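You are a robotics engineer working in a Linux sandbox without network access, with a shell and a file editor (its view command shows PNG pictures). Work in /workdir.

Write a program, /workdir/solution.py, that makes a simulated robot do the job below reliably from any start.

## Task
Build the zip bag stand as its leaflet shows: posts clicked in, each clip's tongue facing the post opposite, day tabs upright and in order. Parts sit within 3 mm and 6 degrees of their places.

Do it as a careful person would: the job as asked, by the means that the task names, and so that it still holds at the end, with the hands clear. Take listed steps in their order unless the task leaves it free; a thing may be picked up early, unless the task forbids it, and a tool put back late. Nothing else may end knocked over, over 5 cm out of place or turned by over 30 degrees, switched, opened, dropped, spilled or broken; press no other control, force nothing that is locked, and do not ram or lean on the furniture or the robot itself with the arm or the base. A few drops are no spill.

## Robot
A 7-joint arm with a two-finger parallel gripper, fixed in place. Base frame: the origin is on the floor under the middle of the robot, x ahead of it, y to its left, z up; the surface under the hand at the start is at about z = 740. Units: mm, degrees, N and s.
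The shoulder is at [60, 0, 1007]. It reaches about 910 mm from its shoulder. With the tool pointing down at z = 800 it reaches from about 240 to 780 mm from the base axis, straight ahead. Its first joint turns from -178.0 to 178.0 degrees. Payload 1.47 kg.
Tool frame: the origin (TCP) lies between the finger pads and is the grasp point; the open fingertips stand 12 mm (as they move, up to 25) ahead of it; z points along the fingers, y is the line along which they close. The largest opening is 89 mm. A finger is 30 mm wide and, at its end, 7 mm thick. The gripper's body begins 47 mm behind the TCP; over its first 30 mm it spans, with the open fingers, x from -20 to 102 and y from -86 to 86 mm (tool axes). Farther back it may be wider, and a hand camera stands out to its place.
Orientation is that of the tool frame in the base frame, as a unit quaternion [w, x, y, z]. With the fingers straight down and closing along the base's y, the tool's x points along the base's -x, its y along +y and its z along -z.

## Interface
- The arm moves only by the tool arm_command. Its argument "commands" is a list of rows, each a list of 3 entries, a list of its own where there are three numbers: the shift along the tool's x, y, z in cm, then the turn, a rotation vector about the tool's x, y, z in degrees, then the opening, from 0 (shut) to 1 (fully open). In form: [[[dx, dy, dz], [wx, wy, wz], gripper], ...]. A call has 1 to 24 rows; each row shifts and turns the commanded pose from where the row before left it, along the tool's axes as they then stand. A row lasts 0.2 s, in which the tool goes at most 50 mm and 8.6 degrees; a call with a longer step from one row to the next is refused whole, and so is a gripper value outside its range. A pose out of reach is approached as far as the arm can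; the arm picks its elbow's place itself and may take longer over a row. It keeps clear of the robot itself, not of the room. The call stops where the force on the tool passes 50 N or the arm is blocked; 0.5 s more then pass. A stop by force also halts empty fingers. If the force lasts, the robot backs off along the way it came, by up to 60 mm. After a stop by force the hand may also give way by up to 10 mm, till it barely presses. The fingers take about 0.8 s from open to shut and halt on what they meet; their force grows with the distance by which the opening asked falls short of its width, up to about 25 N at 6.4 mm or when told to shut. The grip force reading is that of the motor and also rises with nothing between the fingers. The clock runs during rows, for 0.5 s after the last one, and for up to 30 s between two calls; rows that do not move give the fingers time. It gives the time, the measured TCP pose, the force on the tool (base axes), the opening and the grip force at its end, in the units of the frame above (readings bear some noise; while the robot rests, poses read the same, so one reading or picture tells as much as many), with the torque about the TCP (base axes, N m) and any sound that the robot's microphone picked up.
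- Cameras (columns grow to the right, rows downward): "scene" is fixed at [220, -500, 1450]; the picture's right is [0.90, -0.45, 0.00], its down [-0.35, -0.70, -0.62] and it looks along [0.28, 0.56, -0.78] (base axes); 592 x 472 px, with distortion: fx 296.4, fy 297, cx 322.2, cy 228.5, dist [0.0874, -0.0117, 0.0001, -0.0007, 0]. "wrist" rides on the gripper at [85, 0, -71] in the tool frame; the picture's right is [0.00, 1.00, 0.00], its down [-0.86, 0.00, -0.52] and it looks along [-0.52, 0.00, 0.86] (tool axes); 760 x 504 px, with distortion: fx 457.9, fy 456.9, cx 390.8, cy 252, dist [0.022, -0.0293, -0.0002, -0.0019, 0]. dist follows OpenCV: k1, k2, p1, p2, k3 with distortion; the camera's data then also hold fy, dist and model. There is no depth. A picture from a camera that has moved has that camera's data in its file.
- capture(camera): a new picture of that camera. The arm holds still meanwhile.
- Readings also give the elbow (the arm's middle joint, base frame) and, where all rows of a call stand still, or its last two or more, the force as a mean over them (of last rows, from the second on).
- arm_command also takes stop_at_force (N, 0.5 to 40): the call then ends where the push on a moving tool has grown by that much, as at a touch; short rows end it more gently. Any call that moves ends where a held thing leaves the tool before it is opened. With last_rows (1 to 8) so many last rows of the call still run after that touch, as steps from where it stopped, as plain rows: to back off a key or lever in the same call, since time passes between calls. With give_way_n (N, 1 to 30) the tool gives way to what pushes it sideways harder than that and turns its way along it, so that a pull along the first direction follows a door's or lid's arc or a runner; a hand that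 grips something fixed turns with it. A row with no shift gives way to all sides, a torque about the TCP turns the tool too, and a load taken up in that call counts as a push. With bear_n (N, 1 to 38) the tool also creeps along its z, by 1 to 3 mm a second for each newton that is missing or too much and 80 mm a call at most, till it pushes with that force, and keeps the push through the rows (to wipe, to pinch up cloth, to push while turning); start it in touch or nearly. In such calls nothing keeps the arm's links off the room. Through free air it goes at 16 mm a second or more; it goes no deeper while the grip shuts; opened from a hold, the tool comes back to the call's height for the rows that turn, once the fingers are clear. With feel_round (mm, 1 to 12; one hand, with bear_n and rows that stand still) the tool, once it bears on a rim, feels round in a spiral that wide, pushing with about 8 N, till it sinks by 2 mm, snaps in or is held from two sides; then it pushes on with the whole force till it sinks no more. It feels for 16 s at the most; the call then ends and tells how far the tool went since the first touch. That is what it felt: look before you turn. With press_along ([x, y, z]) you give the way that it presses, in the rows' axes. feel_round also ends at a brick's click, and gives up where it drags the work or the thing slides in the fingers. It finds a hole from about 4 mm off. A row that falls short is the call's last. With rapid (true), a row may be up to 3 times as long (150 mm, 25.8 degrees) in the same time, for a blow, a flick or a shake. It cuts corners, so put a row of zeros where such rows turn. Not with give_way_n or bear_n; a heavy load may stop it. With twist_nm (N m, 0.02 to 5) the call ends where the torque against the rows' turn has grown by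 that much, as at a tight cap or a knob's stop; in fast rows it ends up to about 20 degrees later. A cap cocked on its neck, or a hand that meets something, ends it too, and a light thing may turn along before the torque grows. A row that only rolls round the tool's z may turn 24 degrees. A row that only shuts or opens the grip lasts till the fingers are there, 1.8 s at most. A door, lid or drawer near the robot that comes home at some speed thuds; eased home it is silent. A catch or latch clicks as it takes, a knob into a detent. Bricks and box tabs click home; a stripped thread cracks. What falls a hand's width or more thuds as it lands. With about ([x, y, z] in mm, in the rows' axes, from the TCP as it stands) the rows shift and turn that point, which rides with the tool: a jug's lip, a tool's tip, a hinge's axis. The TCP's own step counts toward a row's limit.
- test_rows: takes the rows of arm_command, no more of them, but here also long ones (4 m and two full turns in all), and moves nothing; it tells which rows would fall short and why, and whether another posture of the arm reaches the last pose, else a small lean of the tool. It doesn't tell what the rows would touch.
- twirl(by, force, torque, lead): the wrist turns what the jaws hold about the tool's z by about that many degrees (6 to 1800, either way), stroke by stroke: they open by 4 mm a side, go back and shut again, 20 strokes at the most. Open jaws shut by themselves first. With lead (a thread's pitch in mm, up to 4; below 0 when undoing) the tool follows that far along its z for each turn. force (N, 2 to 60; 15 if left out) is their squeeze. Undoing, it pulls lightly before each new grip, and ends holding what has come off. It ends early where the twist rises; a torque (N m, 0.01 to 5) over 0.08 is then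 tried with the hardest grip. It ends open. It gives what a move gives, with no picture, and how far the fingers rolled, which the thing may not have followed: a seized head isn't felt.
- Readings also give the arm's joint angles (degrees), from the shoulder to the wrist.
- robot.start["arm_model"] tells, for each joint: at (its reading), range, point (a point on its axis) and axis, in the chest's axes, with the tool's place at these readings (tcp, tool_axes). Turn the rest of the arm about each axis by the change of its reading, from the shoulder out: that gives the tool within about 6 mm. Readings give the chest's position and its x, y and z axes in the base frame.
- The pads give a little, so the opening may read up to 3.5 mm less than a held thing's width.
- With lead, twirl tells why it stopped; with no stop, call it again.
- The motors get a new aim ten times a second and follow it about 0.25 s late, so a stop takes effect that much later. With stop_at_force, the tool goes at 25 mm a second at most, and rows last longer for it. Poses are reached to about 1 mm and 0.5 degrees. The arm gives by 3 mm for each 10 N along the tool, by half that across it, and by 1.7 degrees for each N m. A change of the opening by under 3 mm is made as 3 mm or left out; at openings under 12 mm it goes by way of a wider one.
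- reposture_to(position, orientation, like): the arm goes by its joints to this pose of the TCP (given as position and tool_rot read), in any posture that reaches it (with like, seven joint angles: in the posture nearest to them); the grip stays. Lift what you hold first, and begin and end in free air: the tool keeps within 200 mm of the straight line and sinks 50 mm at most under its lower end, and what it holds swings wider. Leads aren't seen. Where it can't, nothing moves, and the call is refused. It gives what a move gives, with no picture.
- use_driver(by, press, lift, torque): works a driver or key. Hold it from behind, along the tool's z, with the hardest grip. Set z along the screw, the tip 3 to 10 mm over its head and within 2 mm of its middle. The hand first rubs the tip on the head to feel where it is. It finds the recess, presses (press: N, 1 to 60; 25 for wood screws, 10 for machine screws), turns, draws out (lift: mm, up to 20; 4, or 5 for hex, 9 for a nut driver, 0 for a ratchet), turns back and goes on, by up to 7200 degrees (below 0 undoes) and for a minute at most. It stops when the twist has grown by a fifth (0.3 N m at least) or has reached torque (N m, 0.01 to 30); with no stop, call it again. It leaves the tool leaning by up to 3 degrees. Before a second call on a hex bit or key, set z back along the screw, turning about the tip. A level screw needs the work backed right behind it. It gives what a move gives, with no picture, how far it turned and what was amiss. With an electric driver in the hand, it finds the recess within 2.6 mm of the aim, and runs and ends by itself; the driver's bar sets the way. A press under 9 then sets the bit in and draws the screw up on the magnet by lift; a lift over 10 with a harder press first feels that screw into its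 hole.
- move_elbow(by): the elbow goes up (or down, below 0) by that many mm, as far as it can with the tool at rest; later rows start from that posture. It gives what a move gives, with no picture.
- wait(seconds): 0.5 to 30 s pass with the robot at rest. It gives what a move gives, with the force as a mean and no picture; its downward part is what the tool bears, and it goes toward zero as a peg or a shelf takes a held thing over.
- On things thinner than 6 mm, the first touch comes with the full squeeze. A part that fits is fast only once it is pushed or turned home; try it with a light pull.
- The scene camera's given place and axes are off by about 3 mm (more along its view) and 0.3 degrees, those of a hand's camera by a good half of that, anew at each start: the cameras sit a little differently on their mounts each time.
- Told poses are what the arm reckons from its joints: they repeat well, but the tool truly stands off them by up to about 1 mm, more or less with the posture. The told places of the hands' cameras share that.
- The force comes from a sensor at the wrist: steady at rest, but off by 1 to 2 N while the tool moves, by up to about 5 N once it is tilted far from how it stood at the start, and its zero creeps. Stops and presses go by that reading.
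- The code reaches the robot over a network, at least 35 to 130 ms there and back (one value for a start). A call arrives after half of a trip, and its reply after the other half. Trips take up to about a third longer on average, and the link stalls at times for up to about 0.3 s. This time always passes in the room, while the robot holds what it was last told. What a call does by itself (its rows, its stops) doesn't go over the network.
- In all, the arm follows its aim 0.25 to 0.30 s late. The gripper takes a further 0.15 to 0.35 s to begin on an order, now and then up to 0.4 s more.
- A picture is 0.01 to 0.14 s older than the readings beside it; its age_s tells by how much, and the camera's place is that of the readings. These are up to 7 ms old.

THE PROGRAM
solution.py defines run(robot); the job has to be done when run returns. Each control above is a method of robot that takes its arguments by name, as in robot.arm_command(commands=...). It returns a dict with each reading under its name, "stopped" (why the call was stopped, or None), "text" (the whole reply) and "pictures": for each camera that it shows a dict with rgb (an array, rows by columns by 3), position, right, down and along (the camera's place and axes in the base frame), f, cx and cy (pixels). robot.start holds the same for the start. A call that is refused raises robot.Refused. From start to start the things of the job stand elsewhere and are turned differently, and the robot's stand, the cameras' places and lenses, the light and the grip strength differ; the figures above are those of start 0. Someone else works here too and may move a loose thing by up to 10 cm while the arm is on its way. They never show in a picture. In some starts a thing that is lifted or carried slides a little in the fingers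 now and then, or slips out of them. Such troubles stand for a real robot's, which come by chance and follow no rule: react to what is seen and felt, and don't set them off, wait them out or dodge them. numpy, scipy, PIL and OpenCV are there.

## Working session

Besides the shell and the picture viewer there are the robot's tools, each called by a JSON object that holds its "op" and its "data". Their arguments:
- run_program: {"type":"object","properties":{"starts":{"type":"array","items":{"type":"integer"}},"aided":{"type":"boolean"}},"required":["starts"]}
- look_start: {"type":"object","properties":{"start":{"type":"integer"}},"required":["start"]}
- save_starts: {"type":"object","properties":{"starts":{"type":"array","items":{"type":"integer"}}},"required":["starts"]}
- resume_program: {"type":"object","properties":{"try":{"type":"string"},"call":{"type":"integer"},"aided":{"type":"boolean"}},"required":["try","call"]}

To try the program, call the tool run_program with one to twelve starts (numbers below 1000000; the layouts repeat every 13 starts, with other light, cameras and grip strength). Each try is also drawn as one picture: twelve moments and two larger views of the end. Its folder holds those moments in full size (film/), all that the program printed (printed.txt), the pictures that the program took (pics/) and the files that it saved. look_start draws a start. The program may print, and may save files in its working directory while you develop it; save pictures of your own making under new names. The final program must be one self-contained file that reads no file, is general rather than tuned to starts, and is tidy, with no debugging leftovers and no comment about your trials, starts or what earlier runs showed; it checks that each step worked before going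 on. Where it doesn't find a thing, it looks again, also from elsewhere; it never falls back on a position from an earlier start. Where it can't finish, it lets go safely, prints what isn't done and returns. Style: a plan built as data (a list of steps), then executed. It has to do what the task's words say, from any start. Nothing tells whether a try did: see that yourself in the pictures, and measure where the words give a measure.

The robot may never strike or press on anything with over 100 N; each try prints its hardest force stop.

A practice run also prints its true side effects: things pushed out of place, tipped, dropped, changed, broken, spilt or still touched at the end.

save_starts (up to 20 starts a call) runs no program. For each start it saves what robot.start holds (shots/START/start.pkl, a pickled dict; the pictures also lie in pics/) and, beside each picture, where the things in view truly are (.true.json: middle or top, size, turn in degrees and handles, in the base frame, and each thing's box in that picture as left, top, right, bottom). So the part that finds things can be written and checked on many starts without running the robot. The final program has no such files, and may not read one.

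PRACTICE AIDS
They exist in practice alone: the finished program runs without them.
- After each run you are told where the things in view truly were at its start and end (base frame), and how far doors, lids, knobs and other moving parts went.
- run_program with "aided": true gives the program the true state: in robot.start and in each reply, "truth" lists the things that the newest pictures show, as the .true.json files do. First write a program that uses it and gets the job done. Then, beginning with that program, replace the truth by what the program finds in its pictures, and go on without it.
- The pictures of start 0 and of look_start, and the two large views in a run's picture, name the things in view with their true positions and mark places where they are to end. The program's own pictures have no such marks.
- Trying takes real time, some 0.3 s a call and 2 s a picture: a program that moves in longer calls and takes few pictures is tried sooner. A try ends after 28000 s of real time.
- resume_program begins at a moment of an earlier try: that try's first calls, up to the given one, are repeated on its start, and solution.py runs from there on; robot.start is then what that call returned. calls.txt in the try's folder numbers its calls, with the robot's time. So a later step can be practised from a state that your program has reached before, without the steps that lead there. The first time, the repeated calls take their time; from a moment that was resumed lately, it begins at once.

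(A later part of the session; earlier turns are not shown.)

```bash
cd /workdir && cat src/40_world.py src/50_arm.py
```

```text
# ---------------------------------------------------------------- what is known of the table

KIT = {BASE: 1, RACK: 1, RAIL: 2, POST: 6, CLIP: 6, MON: 1, TUE: 1, WED: 1, HOLDER: 1}
USUAL_RESTS = {POST: [(0, 0), (1, 0), (1, 8), (2, 0)], MON: [(0, 6)], TUE: [(0, 6)], WED: [(0, 6)]}
WORKSPACE = np.array([[200.0, -800.0], [1100.0, 700.0]])
ROBOT_COLUMN = np.array([(60 + 95 * np.cos(a), 95 * np.sin(a), z) for a, z in grid(np.arange(0, 6.2, 0.2), range(740, 1080, 20))])


class Thing:
    """One of the kit's things. Once it is built in, seat is its pose in the base's frame."""

    def __init__(self, shape, pose):
        self.shape, self.pose, self.seat = shape, pose, None
        self.failed_grasps = []

    @property
    def place(self):
        return self.pose[:3, 3]

    @property
    def solids(self):
        return placed(self.pose, self.shape.solids)


class Assembly:
    """The base with the parts that are built in, as one shape to fit."""

    def __init__(self, parts):
        members = [(BASE, SAME)] + [(part.shape, part.seat) for part in parts]
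        for name, carry in (("solids", placed), ("edges", placed), ("tangents", turned), ("sides", turned)):
            setattr(self, name, np.vstack([carry(seat, getattr(shape, name)) for shape, seat in members]))
        self.marked = np.concatenate([shape.marked for shape, _ in members])


class Obstacles:
    """Points to keep clear of, above a floor."""

    def __init__(self, points, floor):
        self.tree, self.floor = cKDTree(points, balanced_tree=False, compact_nodes=False), floor

    def gap(self, centres, radii, enough):
        """The least gap between each set of spheres and the points, up to the gap that is enough."""
        gaps = np.full(centres.shape[:-1], float(enough))
        for radius in np.unique(radii):
            some = radii == radius
            gaps[..., some] = self.tree.query(centres[..., some, :], distance_upper_bound=radius + enough)[0] - radius
        return gaps.min(-1, initial=enough)

    def room(self, centres, radii, enough):
        """The same, with the floor counted in."""
        return np.minimum(self.gap(centres, radii, enough), (centres[..., 2] - radii).min(-1) - self.floor)


def within(points, area):
    return ((points[..., :2] >= area[0]) & (points[..., :2] <= area[1])).all(-1)


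def views_of(pose, views, count=8):
    framing = [view for view in views if view.frames(pose[:3, 3], 15)]
    return sorted(framing, key=lambda view: np.linalg.norm(view.eye - pose[:3, 3]))[:count]


def overlap(shape, pose, thing):
    """The share of a shape's surface that would lie within another thing."""
    return (outside(placed(inverse(thing.pose) @ pose, shape.skin[::5]), thing.shape.solids) < 0.7).mean()


class World:
    """The kit's things, the edges of all other things, and the walls."""

    def __init__(self):
        self.things, self.clutter, self.walls = [], np.zeros((0, 3)), np.zeros((0, 3))
        self.floor = TABLE + 160

    def all(self, shape):
        return [thing for thing in self.things if thing.shape is shape]

    @property
    def base(self):
        return self.all(BASE)[0]

    @property
    def built(self):
        return [thing for thing in self.things if thing.seat is not None]

    def loose(self, shape):
        return [thing for thing in self.all(shape) if thing.seat is None]

    def move_base(self, pose):
        self.base.pose = pose
        for part in self.built:
            part.pose = pose @ part.seat

    def solids(self, near, without=()):
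        """The blocks of the things that might hide a pose from the camera."""
        return np.vstack([NO_SOLIDS] + [thing.solids for thing in self.things if thing not in without
                                        and np.linalg.norm(thing.place - near[:3, 3]) < thing.shape.radius + 170])

    def obstacles(self, without=()):
        skins = [placed(thing.pose, thing.shape.skin) for thing in self.things if thing not in without]
        tops = np.unique(np.round(self.clutter / [4, 4, 12]), axis=0) * [4, 4, 12]
        beneath = np.unique(np.vstack([tops - depth * Z for depth in range(12, 300, 12)]), axis=0)
        return Obstacles(np.vstack([ROBOT_COLUMN, self.walls, self.clutter, beneath[beneath[:, 2] > TABLE], *skins]), self.floor)

    def map_walls(self, views):
        """Fences the table off where the green wall or the unseen begins, and wider at the height of sills."""
        sheet = Sheet(views, TABLE, WORKSPACE, step=5)
        greenness = (sheet.rgb[..., 1] - sheet.rgb[..., ::2].max(2)) / (sheet.rgb.mean(2) + 5)
        green = ndimage.binary_opening(greenness > np.median(greenness[sheet.weight > 0]) + 0.13, np.ones((3, 3)))
        patches, count = ndimage.label(green)
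        wall = green & (np.bincount(patches.ravel(), minlength=count + 1)[patches] > 300)
        regions, _ = ndimage.label((sheet.weight > 0) & ~wall)
        table = ndimage.binary_fill_holes(regions == np.bincount(regions[regions > 0]).argmax())
        inset = ndimage.distance_transform_edt(table | (np.arange(table.shape[1]) < 24) & table[:, 24:25]) * sheet.step
        fence = []
        for distance, heights in ((0, range(740, 980, 20)), (40, range(980, 1400, 20))):
            rows, columns = np.nonzero((inset > distance) & (inset <= distance + sheet.step))
            fence += [np.c_[sheet.low + np.c_[columns, rows][::2] * sheet.step, np.full(len(rows), height)[::2]] for height in heights]
        self.walls = np.vstack(fence)

    def recognise(self, shape, pose, views, without=(), spread=RESTING, loyalty=0.0):
        """Fits a shape near a pose, each way round that it might lie; the other ways must be better by the loyalty.

        The match's support is zero where the colours deny it.
        """
        views, others = views_of(pose, views), self.solids(pose, without)
        height = np.ptp(placed(pose, shape.corners)[:, 2])
        best = Match(pose, 0.0)
        for index, double in enumerate(shape.doubles):
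            if abs(np.ptp(placed(pose @ double, shape.corners)[:, 2]) - height) < 4:
                match = fit(shape, pose @ double, views, others, spread)
                if match.support < 0.3 and index == 0:
                    break
                tipped = shape is CLIP and abs((pose @ double)[2, 2] - pose[2, 2]) > 0.5
                merit = match.support - loyalty * bool(index) - 0.1 * tipped
                if merit > max(0.4, best.support):
                    share, dimness = colouring(shape, match.pose, views, others)
                    merit -= 2 * np.nan_to_num(np.clip(dimness - 0.8, 0, 0.2))
                    if share > (0.3 if shape.tint in HUES else 0.6) and merit > best.support:
                        best = Match(match.pose, merit)
        return best

    def admit(self, shape, poses, views):
        """Takes in the best of the poses that the views confirm, till the kit's number is reached."""
        matches = [self.recognise(shape, pose, views) for pose in poses]
        for match in sorted(matches, key=lambda match: -match.support):
            if match.support > (0.52 if shape.widths else 0.42) and len(self.all(shape)) < KIT[shape]:
                if all(overlap(shape, match.pose, thing) < 0.3 for thing in self.all(shape)):
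                    self.things.append(Thing(shape, match.pose))

    def find_base(self, views, area):
        """Finds the base anew, with all that is built on it."""
        poses = [thing.pose for thing in self.all(BASE)] + proposals(BASE, raised(SAME, TABLE), views, area, 4)
        assembly = Assembly(self.built)
        matches = [fit(assembly, pose @ turn, views_of(pose, views, 12), spread=LEVEL, reaches=(7, 4, 2.5, 2))
                   for pose in poses for turn in BASE.doubles]
        best = max(matches, key=lambda match: match.support, default=Match(SAME, 0))
        if best.support > 0.4:
            self.things += [] if self.all(BASE) else [Thing(BASE, best.pose)]
            self.move_base(best.pose)
        return best.support > 0.4

    def find_parts(self, views, area, carried=None):
        """Replaces the loose things known in an area by those that the views show."""
        earlier = [thing for thing in self.things if thing.seat is None and thing.shape is not BASE
                   and thing is not carried and within(thing.place, area)]
        self.things = [thing for thing in self.things if thing not in earlier]
        wider = np.clip(area + [[-100], [100]], *WORKSPACE)
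        for shape, count in KIT.items():
            self.admit(shape, [thing.pose for thing in earlier if thing.shape is shape], views)
            for rest, height in USUAL_RESTS.get(shape, [(0, 0)]):
                if len(self.all(shape)) < count:
                    taken = np.vstack([NO_SOLIDS] + [thing.solids for thing in self.all(shape) if thing is not carried])
                    self.admit(shape, proposals(shape, raised(shape.rests[rest], TABLE + height), views, wider, 2 * count + 4, taken), views)

    def find_clutter(self, views, area, carried=None):
        """Replaces the clutter known in an area by what the views show."""
        cloud = edge_cloud(views)
        cloud = cloud[within(cloud, area) & (cloud[:, 2] > TABLE + 8)]
        cloud = self.foreign(np.vstack([self.clutter[~within(self.clutter, area)], cloud]), carried)
        self.clutter = cloud[cKDTree(cloud).query_ball_point(cloud, 12, return_length=True) >= 14]
        self.floor = TABLE

    def foreign(self, points, carried=None):
        """The points that belong to none of the kit's things."""
        for thing in self.things:
            if thing is not carried and len(points):
                skin = placed(thing.pose, thing.shape.skin)
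                distances, nearest = cKDTree(skin[:, :2]).query(points[:, :2], distance_upper_bound=7)
                points = points[(distances > 6) | ((points[:, 2] > skin[:, 2].max() + 9) & (thing.shape is not BASE))]
        return points


# ---------------------------------------------------------------- the arm

class Setback(Exception):
    """Something did not go as planned. The step may be tried again, after a new look around the place if one is given."""

    def __init__(self, reason, place=None):
        super().__init__(reason)
        self.place = place


def told_pose(reading):
    return frame(reading["position"], Rotation.from_quat(np.roll(reading["tool_rot"], -1)).as_matrix())


def angle_about(axis, start, end):
    return np.degrees(np.arctan2(np.cross(start, end) @ axis, dot(start, end) - (start @ axis) * (end @ axis)))


def two_turns(outer, inner, start, end, side):
    """The angles about two square axes that carry one vector into another; side picks one of two ways."""
    a, b = (end @ outer)[..., None], (start @ inner)[..., None]
    between = a * outer + b * inner + side[:, None] * np.sqrt(dot(end, end)[..., None] - a ** 2 - b ** 2 + 0j) * np.cross(outer, inner)
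    between = np.where(between.imag == 0, between.real, np.nan)
    return angle_about(outer, between, end), angle_about(inner, start, between)


class Kinematics:
    """The arm's joints, from the model that the robot tells."""

    LINK_SHARES, LINK_RADII = np.linspace(0, 1, 6)[:, None], np.array([58.0, 58, 58, 64, 64, 64])

    def __init__(self, start):
        model = start["arm_model"]
        chest = frame(start["chest position"], np.array(start["chest axes"]).T)
        self.zero, self.tool = np.array(model["at"]), told_pose(start)
        self.points, self.axes = placed(chest, np.array(model["point"])), unit(turned(chest, np.array(model["axis"])))
        self.shoulder, self.elbow, self.wrist = self.points[[1, 3, 5]]
        self.low, self.high = np.array(model["range"], float).T + [[4], [-4]]
        self.low[3], self.low[5], self.high[5] = 32, -45, 135
        self.refused = []
        self.span = np.linalg.norm(placed(self.joint(3, self.low[3] - self.zero[3]), self.wrist[None]) - self.shoulder)

    def joint(self, index, change):
        axes = rotation(self.axes[index], change)
        return frame(self.points[index] - axes @ self.points[index], axes)

    def chain(self, postures):
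        return list(itertools.accumulate((self.joint(k, postures[..., k] - self.zero[k]) for k in range(7)), np.matmul))

    def sway(self, posture):
        """How the tool shifts and turns, in its own axes, for a degree more in each joint."""
        chain = np.array(self.chain(posture))
        chain = inverse(chain[6] @ self.tool) @ chain
        points, axes = placed(chain, self.points[:, None])[:, 0], turned(chain, self.axes[:, None])[:, 0]
        return np.hstack([np.radians(np.cross(points, axes)), axes]).T

    def forward(self, postures):
        """The tool's poses, and the centres of spheres along the forearm from wrist to elbow."""
        chain = self.chain(postures)
        wrist, elbow = placed(chain[5], self.wrist[None]), placed(chain[3], self.elbow[None])
        return chain[6] @ self.tool, wrist + self.LINK_SHARES * (elbow - wrist)

    def in_reach(self, poses):
        wrist = placed(inverse(self.tool), self.wrist[None])[0]
        shoulder = turned(np.swapaxes(poses, -1, -2), (self.shoulder - poses[..., :3, 3])[..., None, :])[..., 0, :]
        return np.hypot(np.hypot(shoulder[..., 0], shoulder[..., 1]) - np.hypot(*wrist[:2]), shoulder[..., 2] - wrist[2]) < self.span

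    @np.errstate(invalid="ignore")
    def postures(self, pose):
        """The postures that reach a pose, in closed form for each whole degree of the last joint."""
        axes, last = self.axes, np.arange(self.low[6], self.high[6]) - self.zero[6]
        chain = pose @ inverse(self.tool) @ self.joint(6, -last)
        reach = placed(chain, self.wrist[None])[:, 0] - self.shoulder
        picks = grid(np.nonzero(np.linalg.norm(reach, axis=1) < self.span)[0], (-1, 1), (-1, 1)).reshape(-1, 3)
        chain, reach, last = (values[picks[:, 0].astype(int)] for values in (chain[:, :3, :3], reach, last))
        fore, upper = self.wrist - self.elbow, self.shoulder - self.elbow
        bend = angle_about(axes[3], fore, upper)
        cosine = (fore @ fore + upper @ upper - dot(reach, reach)) / (2 * np.linalg.norm(fore) * np.linalg.norm(upper))
        elbow = bend - np.sign(bend) * np.degrees(np.arccos(cosine))
        bent = rotation(axes[3], elbow)
        wrist = two_turns(axes[4], axes[5], (reach[:, None] @ chain)[:, 0], fore - upper @ bent, picks[:, 1])
        rest = chain @ np.swapaxes(bent @ rotation(axes[4], wrist[0]) @ rotation(axes[5], wrist[1]), 1, 2)
        shoulder = two_turns(axes[0], axes[1], axes[2], rest @ axes[2], picks[:, 2])
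        roll = np.swapaxes(rotation(axes[0], shoulder[0]) @ rotation(axes[1], shoulder[1]), 1, 2) @ rest
        changes = np.stack([*shoulder, angle_about(axes[2], axes[3], roll @ axes[3]), elbow, *wrist, last], 1)
        postures = (changes + self.zero + 180) % 360 - 180
        return postures[((postures >= self.low) & (postures <= self.high)).all(1)]

    def strain(self, postures):
        """How awkward postures are: near the joints' limits, with the elbow low or far back, rolled, or refused before."""
        margins = np.minimum(postures - self.low, self.high - postures)
        ahead, _, height = self.forward(postures)[1][:, -1].T
        return ((np.maximum(0, 1 - margins / 18) ** 2 @ [3, 3, 3, 1, 3, 2, 3]) + np.abs(postures[:, [2, 4]]).sum(1) / 250
                + np.maximum(0, 1250 - height) / 150 + 50 * (height < 1000) + np.maximum(0, 10 - ahead) / 25
                + sum(3 * (np.abs(postures - refused).max(1) < 25) for refused in self.refused))

    def column(self, pose, lift, obstacles, near):
        """The best posture at a height over a pose from which the tool can go straight down to it, and its cost."""
        upper, lower = self.postures(raised(pose, lift)), self.postures(pose)
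        if len(upper) and len(lower):
            steps, nearest = cKDTree(lower).query(upper)
            costs = (self.strain(upper) + self.strain(lower)[nearest]) / 2 + (steps / 50) ** 2 + np.abs(upper - near).max(1) / 300
            for index in np.argsort(costs)[:60:4]:
                links = self.forward(np.array([upper[index], lower[nearest[index]]]))[1]
                if costs[index] < 12 and obstacles.room(links, self.LINK_RADII, 12).min() >= 12:
                    return upper[index], costs[index]
        return None, np.inf


class Arm:
    """Moves the robot, and keeps track of the pose that it was last told to hold."""

    HOME = np.array([430.0, 0.0])

    def __init__(self, robot):
        self.robot, self.reading, self.kinematics = robot, robot.start, Kinematics(robot.start)
        self.errors = np.zeros(13)
        self.told_aim, self.opening = told_pose(self.reading), min(self.width, WIDEST)

    def error(self, posture):
        """How the tool truly stands, seen from its told pose."""
        return twist(self.kinematics.sway(posture) @ self.errors[:7])

    @property
    def pose(self):
        return told_pose(self.reading) @ self.error(self.joints)

    @property
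    def aim(self):
        return self.told_aim @ self.error(self.joints)

    @property
    def joints(self):
        return np.array(self.reading["joint angles"], float)

    @property
    def width(self):
        return self.reading["width"]

    def view(self, held=NO_SOLIDS):
        picture = self.robot.capture(camera="wrist")["pictures"]["wrist"]
        return View(picture, np.vstack([fingers(self.width), held]), self.kinematics.sway(self.joints), self.errors)

    def grip(self, width):
        self.opening = float(np.clip(width, 0, WIDEST))
        self.reading = self.robot.arm_command(commands=[[[0, 0, 0], [0, 0, 0], self.opening / WIDEST]])

    def glide(self, target, stride=40, **guard):
        """Goes straight to a pose by strides. Returns the sounds heard; a stop leaves the aim where the tool got to."""
        start, target = self.told_aim, target @ inverse(self.error(self.joints))
        way = target[:3, 3] - start[:3, 3]
        turn = Rotation.from_matrix(start[:3, :3].T @ target[:3, :3]).as_rotvec(degrees=True)
        count = int(max(np.linalg.norm(way) / stride, np.linalg.norm(turn) / 7)) + 1
        rows = [[(way @ start[:3, :3] @ rotation(turn, np.linalg.norm(turn) * k / count) / count / 10).tolist(),
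                 (turn / count).tolist(), self.opening / WIDEST] for k in range(count)]
        rows += [] if guard else [[[0, 0, 0], [0, 0, 0], self.opening / WIDEST]]
        self.told_aim, heard = target, ""
        for first in range(0, len(rows), 24):
            self.reading = self.robot.arm_command(commands=rows[first:first + 24], **guard)
            heard += str(self.reading.get("heard", ""))
            if self.reading["stopped"]:
                here = told_pose(self.reading)
                share = (here[:3, 3] - start[:3, 3]) @ way / max(way @ way, 1e-9)
                self.told_aim = frame(start[:3, 3] + share * way, target[:3, :3]) if guard else here
                break
        return heard

    def reach(self, target, stride=40):
        """Glides to a pose in free air and tells whether the tool got there."""
        for _ in range(2):
            self.glide(target, stride)
            distance, angle = apart(self.pose, target)
            if self.reading["stopped"] or (distance < 2.5 and angle < 1.5):
                return not self.reading["stopped"]
            self.told_aim = told_pose(self.reading)
        return False

    def feel(self, target, force=4, stride=3):
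        """Glides slowly towards a pose till something pushes back, and tells how far short of it the tool is."""
        self.glide(target, stride, stop_at_force=force)
        return apart(self.pose, target)[0]

    def relax(self, lift=0.3):
        """Takes the strain off the tool where it stands."""
        self.glide(raised(self.pose, lift))

    def clear_way(self, start, end, body, obstacles):
        """Whether the straight way between two postures keeps its distance; near its ends it may be as close as they are."""
        def spheres(count):
            poses, links = self.kinematics.forward(np.linspace(start, end, count))
            return np.concatenate([placed(poses, body[0]), links], 1)

        travel = np.linalg.norm(np.diff(spheres(9), axis=0), axis=2).max(1).sum()
        count = int(travel / 14) + 3
        room = obstacles.room(spheres(count), np.r_[body[1], Kinematics.LINK_RADII], 30)
        gone = np.linspace(0, travel, count)
        return (room >= np.minimum(28, np.minimum(room[0] + 0.15 * gone, room[-1] + 0.15 * gone[::-1]) - 2)).all()

    def waypoints(self, posture, body, obstacles):
        """Postures with room to spare above a posture and towards the middle of the workspace."""
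        pose = self.kinematics.forward(posture)[0]
        inward = np.r_[unit(self.HOME - pose[:2, 3]), 0]
        for up, back in ((60, 0), (130, 0), (50, 50), (120, 110), (220, 60), (200, 220)):
            options = self.kinematics.postures(frame(up * Z + back * inward) @ pose)
            if len(options):
                option = options[np.linalg.norm(options - posture, axis=1).argmin()]
                there, links = self.kinematics.forward(option)
                if obstacles.room(np.vstack([placed(there, body[0]), links]), np.r_[body[1], Kinematics.LINK_RADII], 30) > 22:
                    yield option

    def route(self, goal, body, obstacles, refused):
        """The shortest chain of postures from here to the goal whose legs are all clear."""
        start = self.joints
        if not refused and self.clear_way(start, goal, body, obstacles):
            return [goal]
        nodes = np.array([start, goal] + [node for near in (start, goal, (start + goal) / 2) for node in self.waypoints(near, body, obstacles)])
        lengths = np.linalg.norm((nodes[:, None] - nodes) * [1.5, 2, 1, 1.5, 0.7, 1, 0.4], axis=2) + 15
        for a, b in refused:
            lengths[np.ix_(np.abs(nodes - a).max(1) < 8, np.abs(nodes - b).max(1) < 8)] = 0
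        checked = set()
        while True:
            previous = csgraph.dijkstra(lengths, indices=0, return_predecessors=True)[1]
            if previous[1] < 0:
                raise Setback("there is no clear way")
            path = [1]
            while path[0] != 0:
                path.insert(0, previous[path[0]])
            for leg in zip(path, path[1:]):
                if leg not in checked and not self.clear_way(*nodes[list(leg)], body, obstacles):
                    lengths[leg] = 0
                    break
                checked.add(leg)
            else:
                return list(nodes[path[1:]])

    def pieces(self, start, end):
        """Cuts a leg into pieces on which the tool neither swings wide nor sinks."""
        places = self.kinematics.forward(np.linspace(start, end, 13))[0][:, :3, 3]
        swing = np.linalg.norm(places - np.linspace(places[0], places[-1], 13), axis=1).max()
        if swing < 110 and places[:, 2].min() > places[[0, -1], 2].min() - 25:
            return [end]
        return self.pieces(start, (start + end) / 2) + self.pieces((start + end) / 2, end)

    def travel(self, pose, lift, body, obstacles):
        """Goes by the joints and around the obstacles to a height over a pose, from where it can go straight down."""
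        refused = []
        for _ in range(6):
            posture, _ = self.kinematics.column(pose, lift, obstacles, self.joints)
            if posture is None:
                raise Setback("the place is out of reach")
            try:
                for node in self.route(posture, body, obstacles, refused):
                    leg = (self.joints, node)
                    for piece in self.pieces(*leg):
                        self.jump(raised(pose, lift) if np.array_equal(piece, posture) else self.kinematics.forward(piece)[0], piece)
                return
            except self.robot.Refused:
                refused.append(leg)
                self.kinematics.refused.append(piece)
        raise Setback("the arm finds no way there")

    def jump(self, target, posture):
        target = target @ inverse(self.error(posture))
        quaternion = np.roll(Rotation.from_matrix(target[:3, :3]).as_quat(), 1)
        self.reading = self.robot.reposture_to(position=target[:3, 3].tolist(), orientation=quaternion.tolist(), like=posture.tolist())
        self.told_aim = told_pose(self.reading) if self.reading["stopped"] else target
        if self.reading["stopped"]:
            raise Setback(self.reading["stopped"], self.pose[:3, 3])
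```

```bash
cd /workdir && cat src/60_grasp.py
```

```text
# ---------------------------------------------------------------- grasps

HOVER = 70
TILTS = np.arange(-75, 76, 15)
DEPTHS = (5, 7.5, 10, 14, 21, 34, 48)
MISFITS = sorted(itertools.product((0, -15, 15, -30, 30, -42, 42), (0, -7, 7, -14, 14)), key=lambda misfit: abs(misfit[0]) + 2 * abs(misfit[1]))
Grasp = namedtuple("Grasp", "thing pick hold goal width opening cost")


def holds(shape, pose, axis):
    """The tool's poses, in a part's frame, at which the pads hold the part across one of its axes.

    The part lies at the given pose. The middles of the pads' contacts and the holds' costs come with them.
    """
    width, closing = shape.widths[axis], np.eye(3)[axis]
    upward = np.abs(pose[2, :3]).argmax()
    down = -np.eye(3)[upward] * np.sign(pose[2, upward])
    level = frame(axes=np.array([np.cross(closing, down), closing, down]).T)
    solids, skin = placed(inverse(level), shape.solids), placed(inverse(level), shape.skin)
    face = grid(spaced(skin[:, 0].min(), skin[:, 0].max(), 1.5), [0], spaced(skin[:, 2].min(), skin[:, 2].max(), 1.5))
    face = face[(outside(face + (width / 2 - 0.3) * Y, solids) < 0) & (outside(face + (width / 2 + 0.3) * Y, solids) > 0)]
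    tilt, offset, depth = grid(TILTS, np.linspace(face[:, 0].min() - 8, face[:, 0].max() + 8, 17), DEPTHS).T

    def tool():
        height = face[:, 2].min() + depth - 15 * np.abs(np.sin(np.radians(tilt)))
        return frame(np.c_[offset, 0 * offset, height]) @ spin(Y, tilt) @ frame(-fingertip(width) * Z)

    lowest = placed(pose @ level @ tool(), fingers(width)[:2].reshape(-1, 3))[..., 2].min(1)
    depth = depth - np.maximum(0, max(TABLE, placed(pose, shape.corners)[:, 2].min()) + 1.5 - lowest) / abs(pose[2, upward])
    tilt, offset, depth = np.unique(np.round(np.c_[tilt, offset, depth], 2), axis=0).T
    tools = tool()

    def between_pads(points, margin):
        x, _, z = np.moveaxis(np.float32(placed(inverse(tools), points)), -1, 0)
        return (np.abs(x) < 15 + margin) & (z < fingertip(width) + margin) & (z > fingertip(width) - 36 - 4 * margin)

    touched = between_pads(face, 0)
    area = 1.5 ** 2 * touched.sum(1)
    contacts = touched @ face / np.maximum(1, touched.sum(1, keepdims=True))
    usable = (area > 70) & ~between_pads(skin[np.abs(skin[:, 1]) > width / 2 + 0.5], 3).any(1)
    lever = np.linalg.norm(contacts, axis=1) / (shape.radius + 15)
    costs = (130 / (area + 1)) ** 2 + 2 * lever ** 2 + (0.0 if axis == next(iter(shape.widths)) else 1.5)
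    tools, contacts, costs = level @ tools[usable], placed(level, contacts[usable]), costs[usable]
    tools, contacts, costs = np.vstack([tools, tools @ HALF_TURN]), np.vstack([contacts, contacts]), np.r_[costs, costs]
    centres, radii = balls(hand(width)[8:])
    free = Obstacles(shape.skin, -np.inf).gap(placed(tools, centres), radii, 4) >= 4
    return tools[free], contacts[free], costs[free]


def lean(tools):
    """What it costs that the fingers do not point straight down."""
    return (np.degrees(np.arccos(np.clip(-tools[..., 2, 2], -1, 1))) / 55) ** 4


def crowding(tools, width, *obstacles):
    """What it costs that the hand has little room; infinite where it has none."""
    centres, radii = balls(hand(width))
    spheres = placed(tools, centres)
    room = np.min([some.gap(spheres[:, radii < 7], radii[radii < 7], 6) for some in obstacles], axis=0)
    room = np.minimum(room, obstacles[0].room(spheres[:, radii >= 7], radii[radii >= 7], 12) / 2)
    return np.where(room > 0.3, ((6 - room) / 3) ** 2, np.inf)


def way_up_is_free(tool, width, lift, obstacles):
    centres, radii = balls(hand(width))
    return obstacles.gap(placed(raised(tool, np.arange(6.0, lift + 6, 6)), centres), radii, 1).min() > 0.2


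def placings(tools, width, goals, obstacles, kinematics):
    """For the holds that can set a part at one of the goal poses: the hold's index, the goal and the cost."""
    hold, goal = np.int32(grid(range(len(tools)), range(len(goals))).reshape(-1, 2)).T
    puts = goals[goal] @ tools[hold]
    costs = np.where((puts[:, 2, 2] < -0.2) & kinematics.in_reach(raised(puts, HOVER)), lean(puts), np.inf)
    costs[placed(puts, fingers(width)[:2].reshape(-1, 3))[..., 2].min(1, initial=np.inf) < TABLE + 1] = np.inf
    for opening in (width + 10, width):
        some = np.isfinite(costs)
        costs[some] += crowding(puts[some], opening, obstacles) / 2
    some = np.isfinite(costs)
    return hold[some], goals[goal[some]], costs[some]


def plan_grasp(thing, goals, entry, world, arm, limit=40):
    """The cheapest grasp, under the limit, that takes a part from where it lies to one of the goal poses."""
    shape, pose, kinematics, best = thing.shape, thing.pose, arm.kinematics, None
    others, own = world.obstacles([thing]), Obstacles(placed(pose, shape.skin), TABLE)
    core = balls(shape.solids)
    for axis, width in shape.widths.items():
        if abs(pose[2, axis]) > 0.5:
            continue
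        tools, contacts, hold_costs = holds(shape, pose, axis)
        hold, goal, put_costs = placings(tools, width, goals, others, kinematics)
        tools, pivots, costs = tools[hold], frame(placed(pose, contacts[hold])), hold_costs[hold] + put_costs
        for (skew, roll), gap in itertools.product(MISFITS, (7, 3)):
            opening = width / np.cos(np.radians(skew)) + 36 * np.tan(np.radians(abs(skew))) + 14 * np.tan(np.radians(abs(roll))) + 2 * gap
            settled = pivots @ spin(Z, skew) @ spin(np.cross(pose[:3, axis], Z), roll) @ inverse(pivots) @ pose
            picks = settled @ tools
            tips = np.vstack([fingers(width)[:2], fingers(min(opening, WIDEST))[:2]]).reshape(-1, 3)
            rise = np.maximum(0, TABLE + 1.3 - placed(picks, tips)[..., 2].min(1, initial=np.inf))
            picks = raised(picks, rise)
            totals = costs + lean(picks) + rise / 3 + (abs(skew) / 15 + abs(roll) / 5 + 1.5 * bool(skew) + bool(roll))
            for tried in thing.failed_grasps:
                distance, angle = apart(picks, tried)
                totals += 4 * ((distance < 15) & (angle < 20))
            some = np.nonzero((totals < limit) & (rise < 6) & (opening < WIDEST) & kinematics.in_reach(raised(picks, HOVER)))[0]
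            if skew or roll:
                some = some[others.gap(placed(settled[some], core[0]), core[1], 1) > 0]
            totals[some] += crowding(picks[some], opening, others, own)
            some = some[totals[some] < limit]
            totals[some] += crowding(picks[some], width, others) / 4
            for index in some[np.argsort(totals[some])][:12]:
                put, total = goal[index] @ tools[index], totals[index]
                if total < limit and way_up_is_free(picks[index], opening, HOVER, others) and way_up_is_free(put, width + 10, entry + 30, others):
                    posture, strain = kinematics.column(picks[index], HOVER, others, arm.joints)
                    if total + strain < limit + 1:
                        total += strain + kinematics.column(put, entry + 30, others, posture)[1] - 2
                        if total < limit:
                            best = Grasp(thing, picks[index], inverse(settled[index]) @ picks[index], goal[index], width, opening, total)
                            limit = total - 0.2
    return best
```

```bash
cd /workdir && cat src/70_build.py
```

```text
# ---------------------------------------------------------------- the job

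Step = namedtuple("Step", "what shape seat entry push")
SIDES, ROWS = dict(zip(COLUMNS, ("left", "middle", "right"))), {FAR: "back", NEAR: "front"}

# The leaflet's steps in order: the part's seat in the base's frame, how far it slides in, and the push that ends it.
PLAN = (
    [Step(f"{ROWS[y]} {SIDES[x]} post", POST, frame((x, y, 83)), 20, 24) for y in ROWS for x in SIDES]
    + [Step(f"{ROWS[y]} rail", RAIL, frame((0, y, 81)), 74, 6) for y in ROWS]
    + [Step(f"{ROWS[y]} {SIDES[x]} clip", CLIP, frame((x, y, 139)) @ facing @ frame(-3.95 * Y), 23, 6)
       for y, facing in ((FAR, SAME), (NEAR, HALF_TURN)) for x in SIDES]
    + [Step(tab.name, tab, frame((x, FRONT, 41)), 12, 6) for tab, x in zip((MON, TUE, WED), COLUMNS)])

NEARLY = np.array([3, 3, 0.3, 0.2, 0.2, 3])
STANDING = np.array([3, 3, 0.5, 0.05, 0.05, 1])
IN_HAND = np.array([8, 0.7, 8, 0.5, 8, 0.5])
SEATED = np.array([2, 2, 2, 2, 2, 2])


class Builder:
    """Looks, picks and seats. While a part is held, grip is its pose in the tool frame."""

    EYE_HEIGHT = 1170

    def __init__(self, robot):
        self.arm, self.world = Arm(robot), World()
        self.held, self.grip, self.held_width, self.done = None, SAME, 0.0, {}
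        self.chance = np.random.default_rng(0)

    @property
    def load(self):
        """The blocks of the held part in the tool frame."""
        return placed(self.grip, self.held.shape.solids) if self.held else NO_SOLIDS

    @property
    def body(self):
        return balls(np.vstack([hand(self.arm.opening), self.load]))

    def go_above(self, pose, lift, obstacles=None):
        """Takes the tool to a height over a pose, in a posture from which it can go straight down."""
        self.arm.travel(pose, lift, self.body, obstacles or self.world.obstacles([self.held]))

    def look(self, eye, target, heading, obstacles):
        """Takes a picture from an eye point, with the picture's top towards a heading; None if the hand cannot get there."""
        along = unit(target - eye)
        right = unit(np.cross(along, rotation(Z, heading)[:, 0]))
        pose = frame(eye, np.array([right, np.cross(along, right), along]).T) @ inverse(CAMERA)
        centres, radii = self.body
        if obstacles.room(placed(pose, centres), radii, 30) < 30:
            return None
        try:
            self.go_above(pose, 0, obstacles)
        except Setback:
            return None
        return self.arm.view(self.load)

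    def look_around(self, target, distance, headings):
        obstacles = self.world.obstacles([self.held])
        views = [self.look(target + distance * rotation(Z, heading) @ [0.5, 0, 0.87], target, heading, obstacles) for heading in headings]
        return [view for view in views if view]

    def scan(self, area):
        """Pictures from an uneven grid over an area; where the hand cannot be overhead, it looks from further in."""
        views, obstacles = [], self.world.obstacles([self.held])
        if not self.held:
            self.arm.grip(0)
        for row, x in enumerate(spaced(*area[:, 0], 115)):
            for y in spaced(*area[:, 1], 120)[::(-1) ** row]:
                spot = np.array([x, y]) + self.chance.uniform(-22, 22, 2)
                for share in (0, 0.15, 0.3, 0.45):
                    eye = np.r_[spot + share * (Arm.HOME - spot), self.EYE_HEIGHT]
                    view = self.look(eye, np.r_[(spot + eye[:2]) / 2, TABLE], 0, obstacles)
                    if view:
                        views.append(view)
                        break
        return views

    def survey(self):
        """Maps the table, corrects the camera's place on the hand by the base's edges, and finds the kit."""
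        world, arm = self.world, self.arm
        arm.reach(raised(arm.aim, max(0, 1080 - arm.aim[2, 3])))
        views = self.scan(np.array([[380.0, -340], [800, 380]]))
        world.map_walls(views)
        views += self.scan(np.array([[380.0, -580], [800, -340]])) + self.scan(np.array([[800.0, -340], [900, 380]]))
        world.map_walls(views)
        if not world.find_base(views, WORKSPACE):
            raise Setback("the base was not found")
        self.make_map(views, self.look_around(world.base.place, 400, (-130, -65, 65, 130)))

    def make_map(self, views, around):
        world, arm = self.world, self.arm
        arm.errors = calibrate([world.base], views + around, arm.errors, (8, 5, 3, 2, 1.5, 1))
        world.find_parts(views, WORKSPACE)
        arm.errors = calibrate(world.things, views + around, arm.errors, (3, 2, 1.5, 1))
        world.find_parts(views, WORKSPACE)
        world.find_clutter(views, WORKSPACE)

    def rescan(self, area):
        """Maps an area anew."""
        world = self.world
        views = self.scan(np.clip(area, [380, -640], [900, 440]))
        if within(world.base.place, area + [[-120], [120]]):
            world.find_base(views, np.clip(area + [[-250], [250]], *WORKSPACE))
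        world.find_parts(views, area, self.held)
        world.find_clutter(views, area, self.held)

    def goals(self, step):
        return self.world.base.pose @ step.seat @ step.shape.twins

    def free_spot(self):
        """A place on the table in front of the robot with room around it."""
        spots = grid(range(360, 500, 20), range(-300, 300, 20), [TABLE + 10])
        room = np.minimum(170, self.world.obstacles([self.held]).tree.query(spots)[0])
        return spots[(room - 0.05 * np.linalg.norm(spots[:, :2] - Arm.HOME, axis=1)).argmax()] - 10 * Z

    def layings(self, shape, rest):
        """The poses in which a part may be laid down on a free spot."""
        return (frame(self.free_spot()) @ spin(Z, np.arange(0.0, 360, 90))[:, None] @ rest @ shape.twins[:2]).reshape(-1, 4, 4)

    def plan_relay(self, thing, step, limit):
        """A grasp that lays a part down where, or in such a way that, it is easier to take to its seat."""
        halfway = None
        for rest in thing.shape.rests:
            grasp = plan_grasp(thing, self.layings(thing.shape, rest), 0, self.world, self.arm, limit)
            if grasp:
                pose, thing.pose = thing.pose, grasp.goal
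                onward = plan_grasp(thing, self.goals(step), step.entry, self.world, self.arm)
                thing.pose = pose
                if onward:
                    return grasp
                if not halfway and rest[2, 2] > pose[2, 2] + 0.5:
                    halfway = grasp
        return halfway

    def choose(self, step):
        """The best grasp of any loose part for a step, and whether it leads straight to the seat."""
        parts, direct, relay = self.world.loose(step.shape), None, None
        for part in sorted(parts, key=lambda part: np.linalg.norm(part.place[:2] - Arm.HOME)):
            direct = plan_grasp(part, self.goals(step), step.entry, self.world, self.arm, direct.cost - 0.5 if direct else 40) or direct
        for part in parts if not direct or direct.cost > 7 else []:
            relay = self.plan_relay(part, step, relay.cost if relay else direct.cost - 4 if direct else 40) or relay
        if not direct and not relay:
            raise Setback(f"no {step.shape.name} can be taken", WORKSPACE)
        return relay or direct, not relay

    def pick(self, grasp):
        """Takes a part up, after a close look at how it lies."""
        arm, world, thing = self.arm, self.world, grasp.thing
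        arm.grip(grasp.opening)
        self.go_above(grasp.pick, HOVER)
        match = world.recognise(thing.shape, thing.pose, [arm.view()], [thing], NEARLY, loyalty=0.12)
        if match.support < 0.5:
            raise Setback(f"the {thing.shape.name} is not where it was seen", thing.place)
        pick = frame(match.pose[:3, 3]) @ spin(Z, angle_about(Z, *(pose[:3, 0] for pose in (thing.pose, match.pose)))) @ frame(-thing.place) @ grasp.pick
        (distance, angle), thing.pose = apart(match.pose, thing.pose), match.pose
        if distance > 5 or angle > 6:
            raise Setback(f"the {thing.shape.name} lies otherwise than it seemed")
        thing.failed_grasps.append(pick)
        arm.reach(raised(pick, HOVER))
        if arm.feel(raised(pick, 6)) > 3 or arm.feel(pick, stride=1.2) > 2.5:
            raise Setback("the fingers met something", thing.place)
        if arm.reading["stopped"]:
            arm.relax(1.2)
        arm.grip(0)
        if abs(arm.width - grasp.width) > 2.5:
            arm.grip(grasp.opening)
            raise Setback(f"the fingers did not close squarely on the {thing.shape.name}", thing.place)
        self.held, self.grip, self.held_width = thing, inverse(grasp.hold), arm.width
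        self.lift()
        self.measure_grip(arm.view())
        thing.failed_grasps.clear()

    def lift(self):
        """Raises the held part, first drawing it aside if it lies under something."""
        arm, (centres, radii) = self.arm, balls(placed(self.arm.aim, self.load))
        shifts = np.vstack([np.zeros(3)] + [distance * rotation(Z, np.arange(0.0, 360, 45))[:, 0] for distance in (7, 14)])
        column = centres + shifts[:, None, None] + np.multiply.outer([6, 14, 24, 36, 50], Z)[:, None]
        if Obstacles(self.world.clutter, TABLE).gap(column[0], radii, 1).min() < 1:
            room = self.world.obstacles([self.held]).gap(column, radii, 3).min(1)
            arm.feel(frame(shifts[(room - 0.1 * np.linalg.norm(shifts, axis=1)).argmax()] + 2 * Z) @ arm.aim, 6, 2)
        arm.feel(raised(arm.aim, HOVER), 10, 5)
        self.check_hold()

    def check_hold(self):
        if self.held and self.arm.width < self.held_width - 3.5:
            self.world.things.remove(self.held)
            name, self.held = self.held.shape.name, None
            raise Setback(f"the {name} slipped out", self.arm.pose[:3, 3])

    def measure_grip(self, view):
        """Finds how the held part sits between the fingers, trying further afield if it has slid."""
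        shape, pads = self.held.shape, frame((0, 0, 15))
        best = Match(SAME, 0.0)
        for x, z, angle in sorted(grid((0, -7, 7), (0, -7, 7), (0, -12, 12, -25, 25, -45, 45)), key=lambda slide: np.abs(slide).sum()):
            guess = view.tool @ pads @ frame((x, 0, z)) @ spin(Y, angle) @ inverse(pads) @ self.grip
            match = fit(shape, guess, [view], spread=IN_HAND, axes=view.tool[:3, :3], reaches=(3, 2, 1.2, 0.8, 0.6))
            best = match if match.support > best.support + 0.04 else best
            if best.support > 0.75:
                break
        if best.support < 0.5:
            raise Setback(f"the {shape.name} cannot be made out in the fingers")
        self.grip = inverse(view.tool) @ best.pose

    def placing(self, goals, entry):
        """The index of the goal that is best reached with the part as it is held, or None."""
        obstacles, hold, costs = self.world.obstacles([self.held]), inverse(self.grip), []
        for goal in goals:
            cost = placings(hold[None], self.held_width, goal[None], obstacles, self.arm.kinematics)[2].min(initial=np.inf)
            costs.append(cost + self.arm.kinematics.column(goal @ hold, entry + 30, obstacles, self.arm.joints)[1])
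        return int(np.argmin(costs)) if np.isfinite(min(costs)) else None

    def release(self, height):
        """Lets the held part go where it is, and rises clear of it."""
        arm, thing = self.arm, self.held
        arm.relax()
        thing.pose, self.held = arm.pose @ self.grip, None
        arm.grip(self.held_width + 10)
        arm.feel(raised(arm.aim, height), 8, 5)
        return thing

    def lay_down(self, goal=None):
        """Lays the held part on a free spot, at the given pose or else however suits the grip."""
        arm, thing = self.arm, self.held
        for goals in [] if goal is not None else [self.layings(thing.shape, rest) for rest in thing.shape.rests]:
            index = self.placing(goals, 0)
            if index is not None:
                goal = goals[index]
                break
        if goal is None:
            put = frame(self.free_spot()) @ spin(X, 180)
            goal = put @ self.grip
            goal = raised(goal, TABLE - np.vstack([placed(goal, thing.shape.corners), placed(put, fingers(0)[0])])[:, 2].min())
        put = goal @ inverse(self.grip)
        self.go_above(put, 30)
        arm.feel(raised(put, 4))
        arm.feel(raised(put, -3), 3, 1)
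        self.check_hold()
        self.release(HOVER)
        match = self.world.recognise(thing.shape, goal, [arm.view()], [thing], loyalty=0.12)
        if match.support < 0.5:
            raise Setback(f"the {thing.shape.name} did not stay where it was laid", thing.place)
        thing.pose = match.pose

    def locate_base(self, views):
        """Corrects the base's pose by fresh views."""
        world = self.world
        others = np.vstack([world.solids(world.base.pose, [world.base, self.held] + world.built), placed(views[0].tool, self.load)])
        match = fit(Assembly(world.built), world.base.pose, views, others, STANDING, reaches=(4, 3, 2, 1.2, 0.8, 0.6))
        if match.support < 0.45:
            raise Setback("the base is not where it was seen", world.base.place)
        world.move_base(match.pose)

    def line_up(self, step):
        """Brings the held part just over its seat, by pictures that show both. Returns the tool's pose for the seat."""
        arm, twin = self.arm, self.placing(self.goals(step), step.entry)
        if twin is None:
            self.lay_down()
            raise Setback("the grip does not suit the seat")
        put = self.goals(step)[twin] @ inverse(self.grip)
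        self.go_above(put, step.entry + 30)
        for _ in range(3):
            arm.feel(raised(put, step.entry + 10))
            self.check_hold()
            view = arm.view()
            self.measure_grip(view)
            self.locate_base([view])
            before, put = put, self.goals(step)[twin] @ inverse(self.grip)
            distance, angle = apart(before, put)
            if distance < 4 and angle < 3:
                arm.reach(raised(put, step.entry + 8))
                return put
            if distance > 12 or angle > 10:
                break
            arm.reach(raised(put, step.entry + 20))
        raise Setback("the part or the base has shifted")

    def seat(self, step):
        """Slides the held part into its seat, pushes it home and lets it go."""
        arm, put = self.arm, self.line_up(step)
        if arm.feel(raised(put, 2), 5, 2) > 3:
            arm.relax()
            arm.feel(raised(put, step.entry + 15), 12)
            raise Setback("the part caught on its way in")
        heard = arm.glide(raised(put, -step.push / 1.2 - 2), 1.5, stop_at_force=step.push)
        thing = self.release(step.entry + 35)
        thing.seat, self.done[step.what] = step.seat, thing
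        self.world.move_base(self.world.base.pose)
        if step.shape is POST and "snap" not in heard:
            self.press(step)
        if not self.is_seated(step, [arm.view()]):
            self.inspect([step], thing.place, 300)
            if step.what not in self.done:
                raise Setback("the part is not in its seat")

    def press(self, step):
        """Presses on a part's top with the shut fingers."""
        arm, thing, obstacles = self.arm, self.done[step.what], self.world.obstacles()
        top = frame(np.r_[thing.place[:2], thing.solids[..., 2].max() + fingertip(0)])
        tools = top @ spin(Z, np.arange(0.0, 360, 90)) @ spin(X, 180)
        tool = min(tools, key=lambda tool: arm.kinematics.column(tool, 40, obstacles, arm.joints)[1])
        arm.grip(0)
        self.go_above(tool, 40)
        arm.feel(raised(tool, -2), 4, 2)
        heard = arm.glide(raised(arm.aim, -25), 1.5, stop_at_force=1.4 * step.push)
        arm.relax()
        arm.reach(raised(tool, 50))
        return "snap" in heard

    def is_seated(self, step, views):
        """Whether the views show a step's part at its seat."""
        thing = self.done[step.what]
        match = self.world.recognise(thing.shape, thing.pose, views, [thing], SEATED, loyalty=0.12)
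        distance, angle = apart(match.pose, thing.pose)
        return match.support > 0.5 and distance < 2.5 and angle < 5

    def inspect(self, steps, target, distance):
        """Looks at built parts from several sides; those that are not at their seats count as loose again."""
        self.arm.grip(0)
        views = self.look_around(target, distance, (-140, -70, 0, 70, 140))
        self.locate_base(views)
        amiss = [step for step in steps if not self.is_seated(step, views)]
        for step in amiss:
            self.done.pop(step.what).seat = None
        if amiss:
            self.rescan(target[:2] + [[-150], [150]])

    def recover(self, setback):
        """Gets the hand out into the open and looks at the place of a setback."""
        arm, places = self.arm, [setback.place]
        try:
            self.check_hold()
        except Setback as loss:
            places.append(loss.place)
        arm.relax()
        arm.feel(raised(arm.aim, np.clip(900 - arm.aim[2, 3], 1, 80)), 12, 5)
        for place in places:
            if place is not None:
                self.rescan(place if place is WORKSPACE else place[:2] + [[-165], [165]])

    def do(self, step):
        for attempt in range(10):
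            try:
                while not self.held:
                    grasp, direct = self.choose(step)
                    self.pick(grasp)
                    if not direct:
                        self.lay_down(grasp.goal)
                self.seat(step)
                return
            except Setback as setback:
                print(f"{step.what}: {setback}")
                self.recover(setback)
        raise Setback(f"the {step.what} could not be put in")

    def withdraw(self):
        """Lays down what is held and takes the open hand up and away."""
        if self.held:
            self.lay_down()
        self.go_above(frame((*Arm.HOME, 1050)) @ spin(X, 180), 0)
        self.arm.grip(WIDEST)


def run(robot):
    builder = Builder(robot)
    try:
        builder.survey()
        for _ in range(3):
            for step in PLAN:
                if step.what not in builder.done:
                    builder.do(step)
            builder.inspect(PLAN, builder.world.base.place + 70 * Z, 380)
            if len(builder.done) == len(PLAN):
                break
    except Setback as setback:
        print(f"Giving up: {setback}")
    builder.withdraw()
    missing = [step.what for step in PLAN if step.what not in builder.done]
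    print("Not done: " + ", ".join(missing) if missing else "The stand is built.")
```

```bash
cd /workdir && cat dev/lib.py dev/build.py dev/x_survey.py dev/t14.py dev/t12.py; ls runs tmp | head -100
```

```text
import sys,glob,json,pickle,time,os
os.environ.setdefault('OMP_NUM_THREADS','1'); os.environ.setdefault('OPENBLAS_NUM_THREADS','1')
sys.path.insert(0,'/workdir/dev')
for _f in sorted(glob.glob('/workdir/src/*.py')): exec(compile(open(_f).read(),_f,'exec'))
from util import grid as tile, zoom
np.set_printoptions(suppress=True,linewidth=170,precision=2)
BY={0:-150,1:-50,2:-250,3:-250,4:-150,5:-250,6:-150,7:-50,8:-150,9:-150,10:-150,11:-100,12:-50}
MOUNTS_=json.load(open('/workdir/dev/mounts.json'))
def runname(i): return '004_start0' if i==0 else f'005_start{i}'
def loadpic(f):
    p=json.load(open(f[:-4]+'.json')); p['rgb']=cv2.imread(f)[...,::-1].copy(); return p
def runviews(i,cal=True):
    m=twist(np.array(MOUNTS_[str(i)])) if cal else SAME
    return [View(loadpic(f),88.8,m) for f in sorted(glob.glob(f'/workdir/runs/{runname(i)}/pics/*_wrist.png'))[1:]]
def truthof(i): return json.load(open(f'/workdir/runs/{runname(i)}/truth.json'))
def wire(im,view,solids,col=(0,0,255)):
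    for c in solids:
        uv=view.project(c)
        for f in FACES: cv2.polylines(im,[np.int32(uv[f]*16)],True,col,1,cv2.LINE_AA,4)
    return im
def dots(im,view,shape,pose,others=NO_SOLIDS,col=(0,0,255)):
    s,o=visible_edges(shape,pose,view,others)
    for u,k in zip(view.project(placed(pose,shape.edges[s])),o): cv2.circle(im,tuple(np.int32(u*16)),12,col if k else (255,255,0),-1,cv2.LINE_AA,4)
    return im
def bgr(v): return v.rgb[...,::-1].copy()
def yawof(T): return np.degrees(np.arctan2(T[1,0],T[0,0]))
SHAPES={s.name:s for s in KIT}
TRUE={'post':'white post','rail':'grey rail','clip':'green bag clip','MON tab':'yellow day','TUE tab':'red day','WED tab':'blue day'}
def loadworld(run):
    d=pickle.load(open(f'/workdir/runs/{run}/world.pkl','rb')); w=World(); w.things=[Thing(SHAPES[n],p) for n,p in d['things']]
    w.clutter,w.walls,w.floor=d['clutter'],d['walls'],TABLE; return w,d
def drawworld(w,s=0.8,extra=()):
    im=np.full((int(900*s),int(1400*s),3),255,np.uint8)
    uv=lambda p:np.int32(np.stack([(650-p[...,1])*s,(1100-p[...,0])*s],-1))
    def pts(p,c):
        u=uv(p); ok=(u>=0).all(1)&(u<[im.shape[1],im.shape[0]]).all(1); im[u[ok,1],u[ok,0]]=c[ok] if np.ndim(c)>1 else c
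    pts(w.walls,(0,160,0))
    c=w.clutter[np.argsort(w.clutter[:,2])]
    if len(c):
        col=cv2.applyColorMap(np.uint8(np.clip((c[:,2]-740)*2,0,255))[None],cv2.COLORMAP_JET)[0]
        for d in ([0,0,0],[1.3,0,0],[0,1.3,0],[1.3,1.3,0]): pts(c+d,col)
    for t in w.things:
        for b in t.solids: cv2.polylines(im,[cv2.convexHull(uv(b))],True,(0,0,0) if t.shape in(BASE,RACK,HOLDER) else (200,0,200),1)
    for sol,col in extra:
        for b in sol: cv2.polylines(im,[cv2.convexHull(uv(b))],True,col,1)
    return im
def compare(w,TR):
    out=[]
    for t in w.things:
        if t.shape.name in TRUE:
            c=[x for x in TR if TRUE[t.shape.name] in x['name']]
            x=min(c,key=lambda x:np.linalg.norm(t.place-x['centre']),default=None)
            if x is None or np.linalg.norm(t.place-x['centre'])>15: out.append(f'{t.shape.name} UNMATCHED {t.place.round()}'); continue
            e=t.place-x['centre']; dy=(yawof(t.pose)-x['yaw']+180)%360-180
            if not(t.shape is CLIP or (t.shape is POST and x['tilt']>45)): dy=(dy+90)%180-90
            if np.abs(e).max()>3 or abs(dy)>2 or abs(np.degrees(np.arccos(t.pose[2,2]))-x['tilt'])%177>3: out.append(f"{t.shape.name} at {x['centre']} err {e.round(1)} yaw {dy:.1f} tilt {np.degrees(np.arccos(t.pose[2,2])):.1f}/{x['tilt']}")
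    for x in TR:
        if any(v in x['name'] for v in TRUE.values()) and min(np.linalg.norm(t.place-x['centre']) for t in w.things)>15: out.append(f"MISSED {x['name']} {x['centre']} tilt {x['tilt']}")
    return out
def startof(i): return pickle.load(open(f'/workdir/shots/{i}/start.pkl','rb'))
class FakeRobot:
    class Refused(Exception): pass
    def __init__(s,i): s.start=startof(i)
def surveyviews(run,K):
    V=[]; q=K.zero; ob=Obstacles(ROBOT_COLUMN,0)
    for f in sorted(glob.glob(f'/workdir/runs/{run}/pics/*_wrist.png'))[1:]:
        v=View(loadpic(f),fingers(0),np.zeros((6,7)),np.zeros(13)); p=K.column(v.told,0,ob,q)[0]; q=q if p is None else p; v.sway=K.sway(q); V.append(v)
    return V
def saveworld(i,b): pickle.dump(dict(things=[(t.shape.name,t.pose) for t in b.world.things],clutter=b.world.clutter,walls=b.world.walls,errors=b.arm.errors),open(f'/workdir/tmp/world{i}.pkl','wb'))
def offworld(i):
    d=pickle.load(open(f'/workdir/tmp/world{i}.pkl','rb')); b=Builder(FakeRobot(i)); w=b.world; w.things=[Thing(SHAPES[n],p) for n,p in d['things']]
    w.clutter,w.walls,w.floor=d['clutter'],d['walls'],TABLE; b.arm.errors=d['errors']; return b
import sys,glob
s=''.join(open(f).read() for f in sorted(glob.glob('/workdir/src/*.py')))
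for extra in sys.argv[1:]: s+='\n\n'+open(extra).read()
open('/workdir/solution.py','w').write(s)
compile(s,'solution.py','exec'); print(len(s.splitlines()),'lines')
import pickle,time,json
def run(robot):
    t0=time.process_time()
    b=Builder(robot); T={}; Q=[]
    class R:
        Refused=robot.Refused; start=robot.start
        def __getattr__(s,n):
            def f(**k):
                if n=='capture': Q.append(b.arm.joints.tolist())
                try: o=getattr(robot,n)(**k)
                except robot.Refused as e:
                    print('refused',n,np.round(k.get('like',0)),str(e)[:80],file=open('log.txt','a')); raise
                for t in o.get('truth',[]): T[(t['name'],tuple(t['centre']))]=t
                return o
            return f
    b.arm.robot=R(); b.make_map=lambda *a:None
    try: b.survey()
    finally: json.dump(list(T.values()),open('truth.json','w')); json.dump(Q,open('joints.json','w'))
    pickle.dump({k:v for k,v in robot.start.items() if k!='pictures'},open('start.pkl','wb'))
from lib import *
import resource
for i in map(int,sys.argv[1:]):
    b=offworld(i); w=b.world; t0=time.process_time(); out=[]
    for step in PLAN:
        t1=time.process_time()
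        try:
            while True:
                g,direct=b.choose(step); tilt=lambda T:np.degrees(np.arccos(-T[2,2]))
                mis=apart(g.pick,g.thing.pose@g.hold)[1]
                if g.cost>3 or not direct or len(sys.argv)==2: out.append('   %s %s at %s cost %.1f tilt %.0f/%.0f open %.0f/%.0f misfit %.0f (%.1fs)'%(step.what,'' if direct else 'RELAY',g.thing.place[:2].round(),g.cost,tilt(g.pick),tilt(g.goal@g.hold),g.opening,g.width,mis,time.process_time()-t1))
                g.thing.pose=g.goal
                if direct: g.thing.seat=step.seat; break
        except Setback as e:
            out.append(f'   {step.what} FAIL {e} {[t.place.round() for t in w.loose(step.shape)]}')
            t=(w.loose(step.shape) or [None])[0]
            if t: t.seat=step.seat; w.move_base(w.base.pose)
    print(i,'cpu %.0f rss %d'%(time.process_time()-t0,resource.getrusage(0).ru_maxrss/1e3)); print('\n'.join(out),flush=True)
from lib import *
import resource
for i in map(int,sys.argv[1:]):
    run=f'010_start{i}' if i else '008_start0'; t0=time.process_time()
    b=Builder(FakeRobot(i)); V=surveyviews(run,b.arm.kinematics); C=[v for v in V if v.eye[2]<1120]; V=[v for v in V if v.eye[2]>1120]; w=b.world
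    w.map_walls(V); w.find_base(V,WORKSPACE); b.make_map(V,C); saveworld(i,b)
    TR=truthof(i); e=np.array([min((t.place-x['centre'] for x in TR),key=np.linalg.norm) for t in w.things]); e=e[np.abs(e).max(1)<8]
    print(i,{s.name:len(w.all(s)) for s in KIT if len(w.all(s))!=KIT[s]},'err',e.mean(0).round(1),e.std(0).round(1),b.arm.errors[1:],'cpu %.0f rss %d'%(time.process_time()-t0,resource.getrusage(0).ru_maxrss/1e3),[c for c in compare(w,TR) if 'post UNM' not in c],flush=True)
runs:
002_start0
003_start0
004_start0
005_start1
005_start10
005_start11
005_start12
005_start2
005_start3
005_start4
005_start5
005_start6
005_start7
005_start8
005_start9
006_start0
007_start0
008_start0
009_start0
009_start4
010_start1
010_start10
010_start11
010_start12
010_start2
010_start3
010_start4
010_start5
010_start6
010_start7
010_start8
010_start9

tmp:
a.png
a.txt
b.png
b.txt
c.png
crop.py
o0.png
o1.png
o10.png
o11.png
o12.png
o2.png
o3.png
o4.png
o5.png
o6.png
o7.png
o8.png
o9.png
og0.png
og1.png
og2.png
og3.png
w0.png
w1.png
w2.png
world0.pkl
world1.pkl
world10.pkl
world11.pkl
world12.pkl
world2.pkl
world3.pkl
world4.pkl
world5.pkl
world6.pkl
world7.pkl
world8.pkl
world9.pkl
```

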